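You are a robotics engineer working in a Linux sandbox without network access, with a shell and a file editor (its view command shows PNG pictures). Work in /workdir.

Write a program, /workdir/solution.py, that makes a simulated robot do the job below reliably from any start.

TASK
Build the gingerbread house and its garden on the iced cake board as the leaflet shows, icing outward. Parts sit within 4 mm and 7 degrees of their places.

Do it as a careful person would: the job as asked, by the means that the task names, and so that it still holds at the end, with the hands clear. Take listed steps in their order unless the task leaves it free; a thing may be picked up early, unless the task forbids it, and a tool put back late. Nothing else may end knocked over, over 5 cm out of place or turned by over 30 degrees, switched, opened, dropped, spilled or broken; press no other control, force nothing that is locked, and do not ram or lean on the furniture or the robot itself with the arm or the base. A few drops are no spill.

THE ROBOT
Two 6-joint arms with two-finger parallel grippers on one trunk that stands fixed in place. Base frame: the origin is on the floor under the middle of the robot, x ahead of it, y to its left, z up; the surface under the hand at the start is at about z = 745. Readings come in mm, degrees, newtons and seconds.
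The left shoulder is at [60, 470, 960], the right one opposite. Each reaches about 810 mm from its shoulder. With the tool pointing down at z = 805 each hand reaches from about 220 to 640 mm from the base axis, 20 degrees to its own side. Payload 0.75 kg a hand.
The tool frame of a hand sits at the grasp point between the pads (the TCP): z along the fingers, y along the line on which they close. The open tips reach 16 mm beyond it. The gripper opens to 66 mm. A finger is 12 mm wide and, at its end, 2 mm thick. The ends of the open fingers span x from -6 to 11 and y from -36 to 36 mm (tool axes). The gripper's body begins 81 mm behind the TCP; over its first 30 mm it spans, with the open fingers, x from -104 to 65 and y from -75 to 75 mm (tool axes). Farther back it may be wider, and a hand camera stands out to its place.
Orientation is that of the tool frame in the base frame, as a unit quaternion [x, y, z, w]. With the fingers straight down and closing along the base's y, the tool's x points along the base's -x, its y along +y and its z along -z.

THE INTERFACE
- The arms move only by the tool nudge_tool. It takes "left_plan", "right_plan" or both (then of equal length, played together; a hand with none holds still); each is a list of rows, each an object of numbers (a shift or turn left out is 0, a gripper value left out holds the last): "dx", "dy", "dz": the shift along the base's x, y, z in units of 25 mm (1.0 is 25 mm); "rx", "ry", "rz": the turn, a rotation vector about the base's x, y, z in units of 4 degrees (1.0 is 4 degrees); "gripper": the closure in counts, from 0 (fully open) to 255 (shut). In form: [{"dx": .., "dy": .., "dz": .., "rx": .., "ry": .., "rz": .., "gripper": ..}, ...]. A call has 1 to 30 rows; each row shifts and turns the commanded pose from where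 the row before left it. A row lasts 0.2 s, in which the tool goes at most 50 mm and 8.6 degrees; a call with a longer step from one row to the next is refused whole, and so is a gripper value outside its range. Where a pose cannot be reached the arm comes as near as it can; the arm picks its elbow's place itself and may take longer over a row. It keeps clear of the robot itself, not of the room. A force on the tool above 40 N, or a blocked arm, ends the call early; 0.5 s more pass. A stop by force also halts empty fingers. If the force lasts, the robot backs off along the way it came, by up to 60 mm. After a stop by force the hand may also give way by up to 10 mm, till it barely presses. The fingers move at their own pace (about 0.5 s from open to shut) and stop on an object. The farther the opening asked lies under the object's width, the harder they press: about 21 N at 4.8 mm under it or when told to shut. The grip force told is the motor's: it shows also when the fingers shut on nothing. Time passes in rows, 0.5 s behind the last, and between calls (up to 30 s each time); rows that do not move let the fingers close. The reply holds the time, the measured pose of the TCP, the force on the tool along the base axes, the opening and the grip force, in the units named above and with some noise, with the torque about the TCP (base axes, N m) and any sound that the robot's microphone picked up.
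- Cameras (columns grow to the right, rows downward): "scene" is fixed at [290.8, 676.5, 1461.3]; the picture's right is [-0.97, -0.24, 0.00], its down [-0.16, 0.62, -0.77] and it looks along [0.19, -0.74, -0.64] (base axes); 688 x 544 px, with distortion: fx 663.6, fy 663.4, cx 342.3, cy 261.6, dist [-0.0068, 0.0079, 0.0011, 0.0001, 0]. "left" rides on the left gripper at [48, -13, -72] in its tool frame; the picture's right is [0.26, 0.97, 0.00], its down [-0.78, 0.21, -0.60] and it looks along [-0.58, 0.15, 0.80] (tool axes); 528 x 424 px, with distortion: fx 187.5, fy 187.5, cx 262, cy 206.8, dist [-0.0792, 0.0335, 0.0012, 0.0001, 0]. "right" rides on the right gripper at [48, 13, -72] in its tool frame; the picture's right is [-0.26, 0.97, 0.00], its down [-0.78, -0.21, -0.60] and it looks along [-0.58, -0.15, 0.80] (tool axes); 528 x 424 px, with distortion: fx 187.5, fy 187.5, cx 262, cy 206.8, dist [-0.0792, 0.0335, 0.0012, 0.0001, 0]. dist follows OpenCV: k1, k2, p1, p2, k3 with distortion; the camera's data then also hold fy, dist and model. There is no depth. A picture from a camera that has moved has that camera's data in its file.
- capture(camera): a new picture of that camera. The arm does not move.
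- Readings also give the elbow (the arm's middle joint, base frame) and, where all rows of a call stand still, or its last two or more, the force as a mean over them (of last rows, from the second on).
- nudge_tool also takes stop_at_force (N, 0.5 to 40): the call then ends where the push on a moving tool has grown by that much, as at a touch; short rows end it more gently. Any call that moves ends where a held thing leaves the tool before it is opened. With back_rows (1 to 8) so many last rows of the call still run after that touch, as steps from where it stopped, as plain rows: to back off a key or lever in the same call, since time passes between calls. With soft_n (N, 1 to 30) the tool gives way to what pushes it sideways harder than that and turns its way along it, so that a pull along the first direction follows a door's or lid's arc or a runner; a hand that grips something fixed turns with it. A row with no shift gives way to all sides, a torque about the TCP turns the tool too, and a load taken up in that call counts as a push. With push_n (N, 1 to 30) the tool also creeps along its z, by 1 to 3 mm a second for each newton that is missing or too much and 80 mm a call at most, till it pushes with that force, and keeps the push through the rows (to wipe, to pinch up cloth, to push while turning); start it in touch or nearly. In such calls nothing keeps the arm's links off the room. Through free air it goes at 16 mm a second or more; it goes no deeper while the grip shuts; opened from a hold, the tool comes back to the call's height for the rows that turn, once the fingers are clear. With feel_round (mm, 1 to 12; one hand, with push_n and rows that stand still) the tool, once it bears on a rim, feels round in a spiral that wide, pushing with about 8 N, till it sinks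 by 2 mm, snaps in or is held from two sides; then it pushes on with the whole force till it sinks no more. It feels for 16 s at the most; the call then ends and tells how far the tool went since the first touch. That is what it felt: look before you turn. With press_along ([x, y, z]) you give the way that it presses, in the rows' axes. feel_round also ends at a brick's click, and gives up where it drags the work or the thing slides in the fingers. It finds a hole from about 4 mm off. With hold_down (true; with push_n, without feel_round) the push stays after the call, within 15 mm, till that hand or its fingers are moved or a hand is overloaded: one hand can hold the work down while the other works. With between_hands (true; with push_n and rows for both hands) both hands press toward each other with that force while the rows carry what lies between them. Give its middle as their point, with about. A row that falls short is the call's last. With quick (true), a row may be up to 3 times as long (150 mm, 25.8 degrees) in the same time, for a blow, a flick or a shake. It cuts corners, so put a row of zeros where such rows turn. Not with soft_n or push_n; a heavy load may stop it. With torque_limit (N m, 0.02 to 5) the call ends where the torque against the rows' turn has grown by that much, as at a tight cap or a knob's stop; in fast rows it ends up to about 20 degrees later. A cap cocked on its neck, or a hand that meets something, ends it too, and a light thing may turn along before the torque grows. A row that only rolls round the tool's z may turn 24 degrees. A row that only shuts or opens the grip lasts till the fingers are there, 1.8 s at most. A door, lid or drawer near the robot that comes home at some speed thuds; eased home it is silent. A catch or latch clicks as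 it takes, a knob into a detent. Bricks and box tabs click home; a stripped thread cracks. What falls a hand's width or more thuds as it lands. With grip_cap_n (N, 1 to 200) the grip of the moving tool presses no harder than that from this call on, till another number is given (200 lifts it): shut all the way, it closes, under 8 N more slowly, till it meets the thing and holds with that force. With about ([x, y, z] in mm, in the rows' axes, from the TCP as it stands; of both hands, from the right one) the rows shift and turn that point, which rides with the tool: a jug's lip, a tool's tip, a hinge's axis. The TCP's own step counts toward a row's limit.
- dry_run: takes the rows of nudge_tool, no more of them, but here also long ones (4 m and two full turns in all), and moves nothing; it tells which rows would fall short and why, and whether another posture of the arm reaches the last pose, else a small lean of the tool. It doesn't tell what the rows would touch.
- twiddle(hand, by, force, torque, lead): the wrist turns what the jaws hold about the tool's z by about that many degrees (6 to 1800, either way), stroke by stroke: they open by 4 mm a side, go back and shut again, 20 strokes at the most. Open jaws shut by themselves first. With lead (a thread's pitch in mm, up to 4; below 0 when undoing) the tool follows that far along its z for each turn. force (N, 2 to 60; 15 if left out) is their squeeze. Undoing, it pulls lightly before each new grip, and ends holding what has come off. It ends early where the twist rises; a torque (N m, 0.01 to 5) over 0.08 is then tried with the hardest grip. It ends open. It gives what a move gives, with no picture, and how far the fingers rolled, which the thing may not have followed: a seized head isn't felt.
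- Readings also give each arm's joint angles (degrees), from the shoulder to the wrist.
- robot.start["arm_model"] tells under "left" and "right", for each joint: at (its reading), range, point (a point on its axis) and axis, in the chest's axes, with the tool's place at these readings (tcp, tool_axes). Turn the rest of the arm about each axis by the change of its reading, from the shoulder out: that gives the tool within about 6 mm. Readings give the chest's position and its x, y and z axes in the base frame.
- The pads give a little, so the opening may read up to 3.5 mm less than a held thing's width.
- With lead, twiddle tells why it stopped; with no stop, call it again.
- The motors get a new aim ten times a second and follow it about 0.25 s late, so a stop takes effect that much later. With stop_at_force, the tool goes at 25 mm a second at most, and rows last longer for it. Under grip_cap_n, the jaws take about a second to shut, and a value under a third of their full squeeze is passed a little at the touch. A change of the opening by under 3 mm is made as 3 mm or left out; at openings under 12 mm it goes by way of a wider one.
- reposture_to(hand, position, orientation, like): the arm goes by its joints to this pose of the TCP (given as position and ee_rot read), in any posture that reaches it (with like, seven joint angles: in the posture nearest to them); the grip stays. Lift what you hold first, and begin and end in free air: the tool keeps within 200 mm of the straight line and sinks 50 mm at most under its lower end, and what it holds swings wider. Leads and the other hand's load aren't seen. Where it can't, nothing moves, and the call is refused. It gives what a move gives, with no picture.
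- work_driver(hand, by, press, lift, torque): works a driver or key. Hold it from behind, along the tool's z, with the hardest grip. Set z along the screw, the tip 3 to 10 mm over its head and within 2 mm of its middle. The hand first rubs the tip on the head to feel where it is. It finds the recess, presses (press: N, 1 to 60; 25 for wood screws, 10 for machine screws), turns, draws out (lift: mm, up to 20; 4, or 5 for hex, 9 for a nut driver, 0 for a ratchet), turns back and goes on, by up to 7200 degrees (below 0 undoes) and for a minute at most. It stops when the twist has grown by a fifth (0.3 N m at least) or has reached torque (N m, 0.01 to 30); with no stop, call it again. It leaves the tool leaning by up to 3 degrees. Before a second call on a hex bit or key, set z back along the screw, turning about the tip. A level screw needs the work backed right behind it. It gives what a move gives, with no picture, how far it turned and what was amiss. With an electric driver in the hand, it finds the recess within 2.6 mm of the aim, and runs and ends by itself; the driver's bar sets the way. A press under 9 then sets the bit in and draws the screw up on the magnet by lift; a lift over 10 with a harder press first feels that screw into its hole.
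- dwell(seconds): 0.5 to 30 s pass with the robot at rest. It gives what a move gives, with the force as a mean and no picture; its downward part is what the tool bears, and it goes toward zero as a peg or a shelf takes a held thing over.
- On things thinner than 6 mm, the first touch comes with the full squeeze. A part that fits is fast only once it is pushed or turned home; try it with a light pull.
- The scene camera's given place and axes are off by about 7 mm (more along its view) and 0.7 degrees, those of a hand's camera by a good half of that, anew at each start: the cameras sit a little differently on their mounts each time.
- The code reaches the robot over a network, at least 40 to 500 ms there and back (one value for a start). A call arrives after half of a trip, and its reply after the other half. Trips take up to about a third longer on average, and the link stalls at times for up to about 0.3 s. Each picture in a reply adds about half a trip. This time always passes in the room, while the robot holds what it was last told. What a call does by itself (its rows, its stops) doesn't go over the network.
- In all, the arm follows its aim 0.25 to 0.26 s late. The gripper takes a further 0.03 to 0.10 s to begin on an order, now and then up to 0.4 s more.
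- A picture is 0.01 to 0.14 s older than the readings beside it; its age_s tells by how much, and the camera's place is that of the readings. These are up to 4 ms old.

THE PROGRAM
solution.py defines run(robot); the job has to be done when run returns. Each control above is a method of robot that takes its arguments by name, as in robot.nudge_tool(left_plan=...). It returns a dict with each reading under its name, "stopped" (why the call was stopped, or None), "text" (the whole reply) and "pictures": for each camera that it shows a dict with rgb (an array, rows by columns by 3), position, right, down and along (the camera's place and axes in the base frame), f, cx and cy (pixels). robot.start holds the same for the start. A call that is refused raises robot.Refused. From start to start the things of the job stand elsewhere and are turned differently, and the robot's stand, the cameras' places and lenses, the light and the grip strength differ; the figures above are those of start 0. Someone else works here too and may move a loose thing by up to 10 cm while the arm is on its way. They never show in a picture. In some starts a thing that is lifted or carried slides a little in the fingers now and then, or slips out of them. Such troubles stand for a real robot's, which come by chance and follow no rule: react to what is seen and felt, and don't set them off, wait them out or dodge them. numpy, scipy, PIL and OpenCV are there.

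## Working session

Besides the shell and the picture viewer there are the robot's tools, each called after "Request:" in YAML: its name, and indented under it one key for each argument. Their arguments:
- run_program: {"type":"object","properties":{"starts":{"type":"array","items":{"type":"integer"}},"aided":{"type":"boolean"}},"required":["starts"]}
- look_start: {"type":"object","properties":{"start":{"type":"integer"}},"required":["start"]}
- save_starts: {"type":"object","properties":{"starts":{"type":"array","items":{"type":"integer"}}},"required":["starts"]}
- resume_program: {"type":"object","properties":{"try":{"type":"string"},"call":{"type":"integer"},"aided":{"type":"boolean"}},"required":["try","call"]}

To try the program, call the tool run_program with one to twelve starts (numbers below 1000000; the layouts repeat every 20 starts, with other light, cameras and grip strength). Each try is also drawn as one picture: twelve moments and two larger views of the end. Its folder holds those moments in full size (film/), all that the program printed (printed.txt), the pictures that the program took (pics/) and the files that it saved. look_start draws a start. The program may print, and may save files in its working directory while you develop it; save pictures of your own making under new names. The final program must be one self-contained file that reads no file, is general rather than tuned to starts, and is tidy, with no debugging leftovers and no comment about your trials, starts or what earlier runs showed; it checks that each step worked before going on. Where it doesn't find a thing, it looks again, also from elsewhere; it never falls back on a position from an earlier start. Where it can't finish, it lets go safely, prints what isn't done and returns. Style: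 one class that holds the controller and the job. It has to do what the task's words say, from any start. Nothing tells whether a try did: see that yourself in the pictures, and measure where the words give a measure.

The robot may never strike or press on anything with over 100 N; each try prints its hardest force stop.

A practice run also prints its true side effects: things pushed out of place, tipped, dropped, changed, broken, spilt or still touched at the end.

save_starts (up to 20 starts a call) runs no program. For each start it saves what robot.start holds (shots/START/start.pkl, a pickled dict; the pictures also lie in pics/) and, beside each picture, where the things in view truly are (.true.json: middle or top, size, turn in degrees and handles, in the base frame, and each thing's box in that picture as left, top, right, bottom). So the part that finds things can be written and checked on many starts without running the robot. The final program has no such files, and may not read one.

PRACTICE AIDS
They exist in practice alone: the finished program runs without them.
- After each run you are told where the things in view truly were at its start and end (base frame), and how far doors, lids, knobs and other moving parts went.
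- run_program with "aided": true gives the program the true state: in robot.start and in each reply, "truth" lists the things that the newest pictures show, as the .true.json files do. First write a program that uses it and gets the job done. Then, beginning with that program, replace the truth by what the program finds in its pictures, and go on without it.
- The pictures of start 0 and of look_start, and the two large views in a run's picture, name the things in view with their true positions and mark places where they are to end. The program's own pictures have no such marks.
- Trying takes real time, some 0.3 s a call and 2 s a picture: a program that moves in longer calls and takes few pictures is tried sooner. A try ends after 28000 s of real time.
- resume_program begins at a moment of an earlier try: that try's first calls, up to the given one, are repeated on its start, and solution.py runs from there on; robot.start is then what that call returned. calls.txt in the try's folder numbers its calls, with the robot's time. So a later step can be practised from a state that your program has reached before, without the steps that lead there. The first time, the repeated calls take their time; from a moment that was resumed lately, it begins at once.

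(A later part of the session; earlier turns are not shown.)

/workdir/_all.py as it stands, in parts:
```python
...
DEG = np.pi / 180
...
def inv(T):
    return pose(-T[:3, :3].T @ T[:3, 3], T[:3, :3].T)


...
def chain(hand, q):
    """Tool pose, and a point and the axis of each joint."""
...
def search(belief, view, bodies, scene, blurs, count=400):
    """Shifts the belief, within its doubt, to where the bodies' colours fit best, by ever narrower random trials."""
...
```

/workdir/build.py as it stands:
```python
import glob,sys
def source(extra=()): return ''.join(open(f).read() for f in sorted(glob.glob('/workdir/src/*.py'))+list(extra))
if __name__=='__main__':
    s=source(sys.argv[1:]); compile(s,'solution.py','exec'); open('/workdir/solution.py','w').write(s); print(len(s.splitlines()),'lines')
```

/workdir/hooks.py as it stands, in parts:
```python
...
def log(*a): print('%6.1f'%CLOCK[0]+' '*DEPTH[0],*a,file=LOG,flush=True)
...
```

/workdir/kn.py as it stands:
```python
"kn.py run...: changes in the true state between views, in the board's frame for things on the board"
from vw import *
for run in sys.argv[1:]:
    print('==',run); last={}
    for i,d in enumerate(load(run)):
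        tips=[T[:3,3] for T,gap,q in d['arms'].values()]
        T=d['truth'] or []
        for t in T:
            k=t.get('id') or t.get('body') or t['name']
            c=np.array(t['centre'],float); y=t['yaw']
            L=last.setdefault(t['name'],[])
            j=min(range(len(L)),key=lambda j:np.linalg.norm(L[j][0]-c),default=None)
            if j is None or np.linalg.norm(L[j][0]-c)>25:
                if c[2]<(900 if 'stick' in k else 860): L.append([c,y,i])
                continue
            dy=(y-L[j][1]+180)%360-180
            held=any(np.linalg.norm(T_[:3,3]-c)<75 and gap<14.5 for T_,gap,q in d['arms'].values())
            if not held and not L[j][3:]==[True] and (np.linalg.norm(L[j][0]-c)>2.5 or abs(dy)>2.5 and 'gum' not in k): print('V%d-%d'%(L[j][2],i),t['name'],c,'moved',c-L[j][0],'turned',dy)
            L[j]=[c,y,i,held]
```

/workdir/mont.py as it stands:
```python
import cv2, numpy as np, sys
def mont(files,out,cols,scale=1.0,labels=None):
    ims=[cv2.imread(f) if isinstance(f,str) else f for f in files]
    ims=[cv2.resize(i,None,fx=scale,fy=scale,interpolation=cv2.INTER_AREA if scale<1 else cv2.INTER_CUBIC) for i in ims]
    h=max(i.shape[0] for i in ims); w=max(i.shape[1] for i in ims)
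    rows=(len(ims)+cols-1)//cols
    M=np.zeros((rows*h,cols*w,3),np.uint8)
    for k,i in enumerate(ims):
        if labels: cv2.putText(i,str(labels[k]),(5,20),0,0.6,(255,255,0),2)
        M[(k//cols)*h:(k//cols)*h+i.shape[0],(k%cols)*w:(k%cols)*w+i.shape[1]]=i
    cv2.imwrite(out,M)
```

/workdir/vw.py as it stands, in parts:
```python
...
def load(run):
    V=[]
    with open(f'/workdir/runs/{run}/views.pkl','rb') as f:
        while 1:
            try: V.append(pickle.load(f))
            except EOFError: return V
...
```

```bash
cd /workdir; cat dev.py | head -20; python -c "
import pickle
for r in ('010_start5','012_start5','006_start6'):
    D=pickle.load(open(f'runs/{r}/D.pkl','rb')); print(r,type(D),len(D)); x=D[5]; print(type(x), [ (type(y), getattr(y,'shape',None), list(y.keys())[:20] if isinstance(y,dict) else y if isinstance(y,(str,int,float)) else '') for y in (x if not isinstance(x,dict) else x.values())], list(x.keys()) if isinstance(x,dict) else '')
"; tail -30 runs/012_start5/solution.py
```

```text
import glob, pickle, json, os, sys
from build import source
open('/workdir/_all.py','w').write(source()); exec(compile(source(),'/workdir/_all.py','exec'),globals())
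np.set_printoptions(precision=2,suppress=True,linewidth=190)
def draw(view,bodies,s=2,col=(0,255,255),pts=None):
    "bodies: list of (form,T)"
    im=cv2.resize(view.rgb[...,::-1].clip(0,255).astype('uint8'),None,fx=s,fy=s,interpolation=cv2.INTER_CUBIC)
    for form,T in bodies:
        e=apply(inv(T),view.T[:3,3]); rows,_=outline(form,e)
        for a,b,_ in rows:
            n=int(np.linalg.norm(b-a)/1.0)+2; P=apply(T,np.linspace(a,b,n)); d=P-view.T[:3,3]; L=np.linalg.norm(d,axis=1); d/=L[:,None]
            ok=np.ones(n,bool)
            for f2,T2 in bodies: ok&=cast(f2,apply(inv(T2),view.T[:3,3]),d@T2[:3,:3])>L-3
            uv=project(view,P); ok&=inside(view,uv,0)
            for u in ((uv[ok]+.5)*s-.5).round().astype(int): im[min(u[1],im.shape[0]-1),min(u[0],im.shape[1]-1)]=col
    if pts is not None:
        for u in ((pts+.5)*s-.5).round().astype(int): cv2.circle(im,tuple(map(int,u)),1,(255,0,0),-1)
    return im
def shots(run,cam=None):
    "list of (view, reply-with-readings, tag) from an exploration log"
010_start5 <class 'list'> 180
<class 'tuple'> [(<class 'int'>, None, 0), (<class 'str'>, None, 'left'), (<class 'float'>, None, 15.1), (<class 'numpy.ndarray'>, (6,), ''), (<class 'numpy.ndarray'>, (6,), ''), (<class 'numpy.ndarray'>, (6,), '')] 
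012_start5 <class 'list'> 109
<class 'dict'> [(<class 'int'>, None, 0), (<class 'str'>, None, 'left'), (<class 'numpy.ndarray'>, (6,), ''), (<class 'numpy.ndarray'>, (6,), ''), (<class 'numpy.ndarray'>, (6,), ''), (<class 'numpy.ndarray'>, (12,), ''), (<class 'numpy.ndarray'>, (2, 3), ''), (<class 'bool'>, None, False), (<class 'numpy.float64'>, (), np.float64(0.669017282099989))] ['tag', 'hand', 'q0', 'dq', 'q', 'band', 'e', 'free', 'n']
006_start6 <class 'tuple'> 2
        sense=np.sign(dq)*(np.abs(dq)>.025*DEG); q=q0+dq*abs(sense); mid,half=friction_band(a,q)
        go(a,q-mid+half*sense); learn_band(a,q0,a.q-q,sense*(np.abs(dq)>.05*DEG))
        if free: go(a,a.q-friction_band(a,q)[0])
        e=apply(world(a.tool),pts)-apply(T,pts)
        D.append(dict(tag=tag,hand=a.hand,q0=q0,dq=dq,q=a.q,band=band,e=e,free=free,n=np.linalg.norm(W@offset(world(a.tool),T)))); return D[-1]['n']
    try:
        if s==9:
            a=b.arms['right']; b.retire(b.other(a)); b.travel(a,DEG*np.array([40,35,62,10,70,20])); base=a.q-friction_band(a,a.q)[0]
            for mode in ('rep','nudge'):
              for j,amp in ((1,.02),(1,.1),(1,.5),(1,1.),(1,1.6),(0,.5),(5,.6),(5,.1),(4,.6),(2,.7)):
                for i in range(8):
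                    aim=base+np.eye(6)[j]*amp*DEG*(-1)**i
                    if mode=='rep': o=go(a,aim)
                    else: b.send(a,[aim]); o=b.robot.last
                    D.append(((mode,j,amp),o['time_s'],(a.q-base)/DEG,o['right_contact_force']))
        else:
          for hand in HANDS:
            a=b.arms[hand]; b.retire(b.other(a)); k=0
            while k<6:
                tilt=rng.uniform(0,60)*DEG; az=rng.uniform(-1.3,1.3)+(-.8 if hand=='left' else .8)
                T=pose(rng.uniform((380,-100,880),(540,100,900)),rot(Z*az)@rot(Y*(np.pi-tilt))@rot(Z*rng.uniform(-3,3)))
                if strain(a,T)>2 or slack(carried_solids(a,angles_for(a,T)),b.obstacles(a),40)<40: continue
                k+=1; free=k%3==0; b.travel(a,angles_for(a,T))
                for r in range(2):
                    T=shifted(T,rng.normal(0,2,3))
                    for i in range(5):
                        if step(a,T,i,free)<.7: break
                    for i in range(2): T=shifted(T,-Z*3); step(a,T,10+i,free)
    except Exception: log(traceback.format_exc())
    pickle.dump(D,open('D.pkl','wb'))Traceback (most recent call last):
  File "<string>", line 4, in <module>
    D=pickle.load(open(f'runs/{r}/D.pkl','rb')); print(r,type(D),len(D)); x=D[5]; print(type(x), [ (type(y), getattr(y,'shape',None), list(y.keys())[:20] if isinstance(y,dict) else y if isinstance(y,(str,int,float)) else '') for y in (x if not isinstance(x,dict) else x.values())], list(x.keys()) if isinstance(x,dict) else '')
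                                                                            ~^^^
IndexError: tuple index out of range
```

```bash
cd /workdir; cat > t37.py <<'E'
from dev import *
for r in ('011_start9','012_start9'):
    D=pickle.load(open(f'runs/{r}/D.pkl','rb'))
    if not isinstance(D[0],tuple): continue
    q=DEG*np.array([40,35,62,10,70,20]); T,P,A=chain('right',q)
    J=np.r_[np.cross(A,T[:3,3]-P).T/1000,A.T]; M=np.linalg.inv(J.T)[:3]
    for key in dict.fromkeys(d[0] for d in D):
        E=[d for d in D if d[0]==key]; j,amp=key[1:]
        e=np.array([np.eye(6)[j]*amp*(-1)**i-d[2] for i,d in enumerate(E)]); F=np.array([d[3] for d in E])
        de=(e[2::2].mean(0)-e[1::2].mean(0)); dF=F[2::2].mean(0)-F[1::2].mean(0)
        print(r,key,'de',de,'dF',dF,'K',round(float(dF@M[:,j]/(M[:,j]@M[:,j])/(de[j]*DEG)),1))
E
python t37.py
```

```text
012_start9 ('rep', 1, 0.02) de [ 0.    0.04  0.   -0.   -0.01 -0.  ] dF [ 1.16  0.44 -0.12] K 381.4
012_start9 ('rep', 1, 0.1) de [-0.01  0.21 -0.01 -0.    0.   -0.  ] dF [9.25 7.61 4.89] K 734.7
012_start9 ('rep', 1, 0.5) de [-0.01  1.02  0.01  0.06  0.11 -0.04] dF [-2.1  -1.37  4.09] K -39.6
012_start9 ('rep', 1, 1.0) de [ 0.    2.04  0.02 -0.03  0.07 -0.01] dF [-9.63 -7.94  4.76] K -86.1
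012_start9 ('rep', 1, 1.6) de [-0.02  2.7   0.01  0.14  0.02  0.  ] dF [-8.02 -6.97  6.92] K -57.2
012_start9 ('rep', 0, 0.5) de [ 0.28  0.03 -0.07 -0.08 -0.01 -0.13] dF [-0.13 -1.08 -0.24] K -79.6
012_start9 ('rep', 5, 0.6) de [ 0.01 -0.02  0.03 -0.04 -0.03  0.71] dF [1.71 1.25 0.84] K 24.3
012_start9 ('rep', 5, 0.1) de [ 0.   0.   0.  -0.  -0.   0.2] dF [ 0.77 -0.25 -0.79] K -96.6
012_start9 ('rep', 4, 0.6) de [ 0.01 -0.   -0.    0.02  0.59  0.02] dF [-1.57 -1.14 -2.17] K -66.5
012_start9 ('rep', 2, 0.7) de [ 0.01  0.07  0.71  0.07  0.15 -0.02] dF [15.57 13.13  6.91] K -225.3
012_start9 ('nudge', 1, 0.02) de [-0.    0.05 -0.16 -0.    0.05 -0.  ] dF [6.71 5.32 1.7 ] K 2064.6
012_start9 ('nudge', 1, 0.1) de [-0.    0.21 -0.04  0.01  0.03  0.  ] dF [8.5  6.46 4.98] K 637.3
012_start9 ('nudge', 1, 0.5) de [-0.01  1.02  0.01  0.09  0.02  0.01] dF [-6.77 -6.35  1.27] K -124.4
012_start9 ('nudge', 1, 1.0) de [-0.02  1.98  0.04  0.01 -0.01 -0.02] dF [-11.87  -9.26   3.38] K -105.2
012_start9 ('nudge', 1, 1.6) de [-0.01  2.62 -0.07  0.01  0.13 -0.02] dF [-15.37 -12.66   3.35] K -104.3
012_start9 ('nudge', 0, 0.5) de [ 0.43  0.09 -0.29 -0.11  0.24 -0.01] dF [3.87 3.06 1.27] K -9.9
012_start9 ('nudge', 5, 0.6) de [-0.    0.   -0.01 -0.    0.05  0.57] dF [2.26 2.05 0.39] K 47.7
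012_start9 ('nudge', 5, 0.1) de [-0.01 -0.    0.    0.02  0.01  0.19] dF [0.3  0.83 0.04] K 86.3
012_start9 ('nudge', 4, 0.6) de [-0.01  0.04 -0.22  0.08  0.96 -0.1 ] dF [2.96 2.56 0.48] K 44.2
012_start9 ('nudge', 2, 0.7) de [-0.    0.11  0.78  0.03  0.08  0.02] dF [16.33 13.57  7.19] K -214.4
```

```bash
cd /workdir; cat src/e_find.py; cat fake.py; cat boot.py | wc
```

```text
# ---------------------------------------------------------------- finding things anywhere on the table
# A probe holds, for each colour of a thing, points that have it and points beside them that do not.

# Bounds of x, y and yaw for the parts, for the boards and racks, and for the leaflet, which faces the robot from behind them.
PART_AREA = np.array([(235, -615, -np.pi), (790, 450, np.pi)])
HOLDER_AREA = np.array([(290, -560, -np.pi), (730, 440, np.pi)])
LEAFLET_AREA = np.array([(600, -400, -135 * DEG), (860, 400, -45 * DEG)])
NEAR_BEADS = shape(rods=[rod(r.a, r.b, r.radius + 4, r.colour) for r in BEADS.rods])


def make_probe(solids, rng):
    pieces = [(s, family, piece) for s in solids for family in ("slabs", "rods", "hulls") for piece in getattr(s.form, family)]
    probe = {}
    for colour in sorted({piece.colour for _, _, piece in pieces}):
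        own = [(s.T, shape(**{family: [piece]})) for s, family, piece in pieces if piece.colour == colour]
        pairs = []
        for T, form in own:
            a, b = rng.choice(apply(T, form.balls[:, :3]), (2, max(len(form.balls), 300 // len(own))))
            broad = np.linalg.eigh(np.cov(a.T) + np.diag([40, 40, 0]))[1][:, 1:]
            within = a + unit(b - a) * np.minimum(np.linalg.norm(b - a, axis=1), 30)[:, None] * rng.uniform(0.2, 0.8, (len(a), 1))
            pairs.append(np.stack([within, a + rng.normal(0, 16, (len(a), 2)) @ broad.T], 1))
        within, beside = rng.choice(np.concatenate(pairs), 1200).transpose(1, 0, 2)
        gap = np.min([distance(form, apply(inv(T), beside)) for T, form in own], 0)
        count = np.clip(sum(len(form.balls) for _, form in own) // 3, 36, 150)
        probe[colour] = within[:count], rng.choice(beside[(gap > 5) & (gap < 22)], count)
    return probe


def explained(view, scene, step=4):
    """A coarse map of the colours of known things in a view."""
    h, w = view.rgb.shape[:2]
    pixels = np.stack(np.meshgrid(np.arange(step // 2, w, step), np.arange(step // 2, h, step)), -1)
    hit = first_hit(view, scene, rays(view, pixels))[1].reshape(pixels.shape[:2])
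    return np.array(["print" if s.form is LEAFLET else s.colour for s in scene] + [""])[hit]


def pixel_map(view, coarse):
    return cv2.resize(cv2.dilate(coarse.astype(np.float32), np.ones((3, 3))), view.rgb.shape[1::-1])


def ring_round(form, rest, rng):
    """Points on the ground round a thing that rests in that pose."""
    points = lifted(rng.uniform(-1, 1, (3000, 2)) * (np.abs(form.box).max() + 16), 0)
    gap = distance(form, apply(inv(rest), points + Z * 4))
    return points[(gap > 7) & (gap < 16)][:24]


def spot(view, probe, ring, known, level, area, rng, count=16000):
    """The places (x, y, yaw) in an area at which a probe fits a view best, each with its score from 0 to 1.
    A thing with a ring is small: it may lie on the boards, and has bare ground or known things round it."""
    def share(image, points, places):
        c, s, (x, y, z) = np.cos(places[:, 2:]), np.sin(places[:, 2:]), points.T
        points = np.stack([places[:, :1] + c * x - s * y, places[:, 1:2] + s * x + c * y, level(places)[:, None] + z], -1)
        uv = project(view, points).reshape(len(places), -1, 2)
        return np.mean(lookup(image, uv) * inside(view, uv), 1)

    def scores(places, blur, used):
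        total = 0
        for colour, (within, beside) in probe.items():
            image = cv2.GaussianBlur(images[colour], (0, 0), blur)
            total = total + share(image, within[:used], places) - share(image, beside[:used], places)
        return total / len(probe) * (1 if ring is None else share(ground, ring, places))

    taken = ~np.isin(known, ("",) if ring is None else ("", "wood", "icing"))
    images = {colour: likeness(view, "red" if colour == "stripes" else colour) * (1 - pixel_map(view, taken | (known == colour)))
              for colour in probe}
    ground = np.maximum(likeness(view, "table"), pixel_map(view, known != ""))
    radius = max(np.linalg.norm(within[:, :2], axis=1).max() for within, _ in probe.values())
    places = rng.uniform(*area, (count, 3))
    for blur, spread, kept in ((6, 16, 120), (4, 10, 60), (3, 5, 30), (2, 3, 20), (1.2, 2, 12), (1, 0, 8)):
        score = scores(places, min(blur, radius / 6), 24 if len(places) == count else None)
        order, best = np.argsort(-score)[:3000], []
        while len(order) and len(best) < kept:
            best.append(order[0])
            gap = places[order] - places[order[0]]
            order = order[np.hypot(gap[:, 0], gap[:, 1]) + np.abs(wrap(gap[:, 2])) * radius * (radius > 20) > 28]
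        found = list(zip(places[best], score[best]))
        trials = places[best] + rng.normal(0, spread, (2400 // kept, len(best), 3)) * [1, 1, 1.3 / radius]
        places = np.r_[places[best], trials.reshape(-1, 3)]
        places = places[np.all((places[:, :2] >= area[0, :2]) & (places[:, :2] <= area[1, :2]), 1)]
    return found


def lying_poses(form):
    """The poses in which a thing rests on a level top."""
    if form is LOLLIPOP:
        return [pose(Z * 11, rot(X * 79.9 * DEG))]
    if form is STICK:
        return [shifted(UPRIGHT, Z * 6)]
    if any(form is kind.form for kind in KINDS.values()) and form.slabs:
        return [pose()] + [pose(Z * 3.5, rot(X * side * 90 * DEG)) @ pose(-form.middle) for side in (-1, 1)]
    return [pose(-Z * form.box[0, 2].round())]


"""kinematic stand-in for the robot: catches programming errors only"""
import pickle,sys,os,numpy as np
D_='/tmp/fake'+sys.argv[1]; os.system(f'rm -rf {D_}; mkdir {D_}'); os.chdir(D_)
exec(compile(open('/workdir/solution.py').read(),'/workdir/solution.py','exec'))
import json
class Fake:
    class Refused(Exception): pass
    def __init__(s,n):
        s.start=pickle.load(open(f'/workdir/shots/{n}/start.pkl','rb')); s.start['truth']=json.load(open(f'/workdir/shots/{n}/pics/000_scene.true.json'))['things']
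        s.T={h:forward(h,read_angles(h,s.start)) for h in HANDS}; s.gap={h:66 for h in HANDS}; s.t=0
        s.M={h:inv(s.T[h])@camera_pose(s.start['pictures'][h]) for h in HANDS}
    def reply(s):
        o=dict(stopped=None,text='time_s',time_s=s.t,pictures={})
        for h in HANDS:
            q=inverse(h,s.T[h]); T,P,_=chain(h,q)
            o.update({h+'_joint angles':np.insert(q/DEG*JOINT_SIGN[h],2,0),h+'_position':T[:3,3],h+'_elbow':P[2],h+'_ee_rot':Rotation.from_matrix(T[:3,:3]).as_quat(),h+'_finger_gap':s.gap[h],h+'_contact_force':[0,0,0],h+'_grasp_force':0})
        return o
    def reposture_to(s,hand,position,orientation,like=None): s.T[hand]=pose(position,Rotation.from_quat(orientation).as_matrix()); s.t+=.8; return s.reply()
    def nudge_tool(s,**k):
        for h in HANDS:
            for r in k.get(h+'_plan',[]):
                T=s.T[h]; s.T[h]=pose(T[:3,3]+25*np.array([r['d'+a] for a in 'xyz']),rot(4*DEG*np.array([r['r'+a] for a in 'xyz']))@T[:3,:3]); s.t+=.2
                if 'gripper' in r: s.gap[h]=65.9-.2555*r['gripper'] if r['gripper']<255 else s.gap[h]-PLAY
        s.t+=.7; return s.reply()
    def capture(s,camera):
        p=dict(s.start['pictures'][camera])
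        if camera!='scene': T=s.T[camera]@s.M[camera]; p.update(position=T[:3,3],right=T[:3,0],down=T[:3,1],along=T[:3,2])
        return dict(text='taken',pictures={camera:p})
def ex(self,view,bodies):
    view.T=world(view.frame); G=[e for e in (visible_edges(view,b,self.scene(),7) for b in bodies) if len(e.uv)>2]
    if G:
        for e in G: e.found,e.merit=e.uv,np.ones(len(e.uv))
        B=self.belief; J=np.concatenate([relative_sensitivity(B,e.body,view.frame) for e in G]); H=block_diag(*[edge_equations(view,e,1.5)[0] for e in G]); PJ=B.P@J.T
        B.P=B.P-PJ@np.linalg.solve(H@J@PJ+np.eye(len(H)),H)@PJ.T
    for b in bodies: b.sighting=(sum(len(e.uv) for e in G if e.body is b),)*2
    return [True]*len(bodies)
_examine=ex
def friction_band(arm,q): return np.zeros(6),np.zeros(6)
_inch0=Builder.inch
def inch2(self,arm,T,*a,**k):
    p=arm.held
    if p is not None and getattr(p,'goal',None) is not None:
        S=world(self.board)@p.goal; way=S[:3,:3]@p.kind.way; h=np.mean((apply(T@p.T,p.kind.keys)-apply(S,p.kind.keys))@way)
        if h<0: T=shifted(T,-way*h)
    return _inch0(self,arm,T,*a,**k)
Builder.inch=inch2
exec(open('/workdir/boot.py').read())
def PRESET(b): boot(b,int(sys.argv[1]))
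run(Fake(int(sys.argv[1])))
     13    5472   40171
```

```bash
cd /workdir; cp -r src old/src_016; python - <<'E'
import re,numpy as np,glob
M=[]
for f in glob.glob('runs/016_*/log.txt'):
    for l in open(f):
        m=re.search(r'glide (.) ([\d.]+) n(\d+) miss \[([^\]]*)\]',l)
        if m: M.append((float(m[2]),np.linalg.norm(np.array(m[4].split(),float))))
M=np.array(M); print(len(M),np.percentile(M[:,1],[50,90,95,98,99,99.5]).round(1)); print(np.sort(M[:,1])[-40:].round(0))
E
cat runs/016_start3/log.txt | grep -n "grip" | head -12; grep -c . runs/016_*/log.txt; grep -i "slid\|slip\|left the\|leaves" runs/016_*/log.txt | head
```

```text
1274 [ 1.3  2.9  4.2 14.6 15.1 15.9]
[14. 14. 14. 14. 14. 14. 14. 14. 14. 14. 15. 15. 15. 15. 15. 15. 15. 15.
 15. 15. 15. 15. 15. 15. 15. 15. 15. 15. 15. 15. 16. 16. 16. 16. 16. 16.
 16. 16. 17. 17.]
116: 186.0  gap r 0 -> 4.9 grip 33.0
139: 235.5  gap r 16.0 -> 15.9 grip 0.1
154: 275.0  gap l 0 -> 4.9 grip 33.4
164: 315.1  gap r 0 -> 3.6 grip 32.8
165: 316.6  gap l 16.0 -> 15.2 grip 0.0
527: 656.8  gap r 16.0 -> 15.2 grip 0.0
540: 689.7  gap l 0 -> 5.1 grip 33.4
583: 752.3  gap l 16.0 -> 16.0 grip 0.0
596: 781.2  gap l 0 -> 4.9 grip 32.8
608: 825.4  gap r 0 -> 3.2 grip 33.2
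609: 826.5  gap l 16.0 -> 15.0 grip 0.0
646: 862.7  gap r 16.0 -> 15.9 grip 0.1
runs/016_start0/log.txt:2094
runs/016_start3/log.txt:2887
runs/016_start6/log.txt:1305
runs/016_start9/log.txt:964
runs/016_start0/log.txt: 141.7  #42 slide board [398.7 -80.2 758. ]
runs/016_start0/log.txt: 226.9  (slide took 3.4s cpu)
runs/016_start0/log.txt:1144.1  #817 slide tree rack [ 538.6 -308.3  744.6]
runs/016_start6/log.txt: 124.9  #48 slide board [374.5 -81.4 758.8]
runs/016_start9/log.txt: 219.6  #95 slide board [411.6 -97.8 760.2]
runs/016_start9/log.txt: 281.9  (slide took 5.0s cpu)
```

```bash
cd /workdir; sed -n 150,185p runs/016_start3/log.txt | cut -c1-170; grep -h "gap . 0 ->" runs/016_start0/log.txt | awk '{printf "%s%s/%s ",$3,$6,$8}'; echo; grep -h "gap . 0 ->" runs/016_start3/log.txt | awk '{printf "%s%s/%s ",$3,$6,$8}'; python kn.py 016_start3 2>&1 | tail -20 | cut -c1-200
```

```text
 242.8    #94 travel right 
 266.1  V28 l wall 70/74 1.2; panel rac 173/188 1.0
 268.3  glide l 5.7 n2 miss [-0.4  0.1 -0.2] 0.6deg F [ 3. -4.  4.] gap 15.7
 272.9  glide l 40.0 n5 miss [-0.2 -0.1  0. ] 0.3deg F [ 10. -14.  -6.] gap 15.7
 275.0  gap l 0 -> 4.9 grip 33.4
 278.6  glide l 34.0 n4 miss [-0.5  0.6 -1.4] 0.3deg F [-1.  4. -8.] gap 4.9
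 279.5  V29 l wall 117/125 2.2
 279.5 #115 hand_over wall right
 279.5  #115 travel left 
 293.1  V30 l wall 107/135 1.1
 293.1  #118 travel right  16 False
 303.5  V31 r wall 57/77 1.1
 305.7  glide r 5.9 n2 miss [0.4 0.3 1.4] 0.3deg F [18. 14.  7.] gap 15.9
 312.9  glide r 67.3 n8 miss [-0.6 -0.6 -1.2] 0.5deg F [-13. -14.  -4.] gap 15.9
 315.1  gap r 0 -> 3.6 grip 32.8
 316.6  gap l 16.0 -> 15.2 grip 0.0
 321.1  glide l 42.1 n5 miss [ 0.3  0.2 -0.8] 0.5deg F [-1. -0. -8.] gap 15.2
 322.0  V32 r wall 103/159 1.8
 322.0 #141 put wall right
 322.0  #141 travel right 
 338.0  V33 r wall 108/155 1.4; board 168/169 0.6; wall 81/84 0.3
 338.0     off place [ 0.6 -1.5 27.8] [0.1 1.3 0.2] doubt 0.9 ERR [ 0.3 -0.5 -3.2]
 340.4  glide r 12.3 n2 miss [-0.  -0.6  0.2] 0.7deg F [2. 2. 4.] gap 3.2
 341.3  #148 watch left [wall,board,wall] wall board  [?,?,?]
 341.3  V34 r wall 112/155 0.0; board 185/186 0.2; wall 99/102 0.2
 341.3     off place [ 0.4 -1.6 16.4] [-0.3  0.6  0.3] doubt 0.6 ERR [-0.3 -0.5 -3.6]
 341.3  V35 l wall 20/39 1.3; board 147/156 1.2; wall 83/99 1.1
 341.3     off place [ 0.3 -1.7 16.4] [-0.3  0.6  0.2] doubt 0.6 ERR [-0.4 -0.5 -3.6]
 345.3  glide r 6.8 n2 miss [-0.7 -1.7 -1.3] 0.7deg F [-6. -6.  4.] gap 3.2
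 346.2  glide r 2.2 n1 miss [-0.6 -0.1 -0.5] 0.4deg F [-2. -2. -1.] gap 3.2
 347.1  inch r [ 510.5 -158.6  798.2] miss [ 0.2 -0.1 -0.9] F [ -9. -10.   6.] gap 3.2
 348.0  inch r [ 511.3 -158.   795.9] miss [1.  0.5 2.7] F [-10. -11.   7.] gap 3.2
 348.9  inch r [ 513.  -157.3  794.6] miss [2.7 1.2 4.8] F [2. 4. 7.] gap 3.2
 349.8  inch r [ 512.9 -157.2  794.1] miss [2.6 1.3 7.8] F [-11. -12.  10.] gap 3.2
 350.7  V36 r wall 106/147 0.4; board 185/195 0.3; wall 119/134 0.3
 350.7     off place [4.  0.4 1.3] [-0.7 -0.5  0.4] doubt 0.8 ERR [-0.3 -0.3 -3.7]
r19.5/20.8 l6.2/21.3 r5.9/21.0 l5.9/20.9 l6.2/20.6 l5.9/20.6 l6.2/20.9 r4.3/20.6 l6.2/20.9 r10.9/20.7 r5.9/21.1 r5.9/20.6 r6.2/20.5 r13.7/21.2 r6.2/21.3 r21.4/20.9 r21.8/21.4 
r4.9/33.0 l4.9/33.4 r3.6/32.8 l5.1/33.4 l4.9/32.8 r3.2/33.2 l4.9/33.1 r3.2/33.0 r3.1/32.8 l4.7/33.2 r3.4/32.5 r10.7/32.5 r4.9/32.9 l2.6/33.2 r4.9/33.0 r4.5/33.2 l3.0/33.2 r2.6/32.8 l2.3/33.1 == 016_start3
V133-134 gingerbread wall [ 521. -158.  788.] moved [-3.  0. -4.] turned 1.0
V458-459 green tree cookie [511.   6. 764.] moved [ 2. -2.  0.] turned 0.0
V462-463 green tree cookie [518.   5. 761.] moved [ 6.  0. -3.] turned -1.0
```

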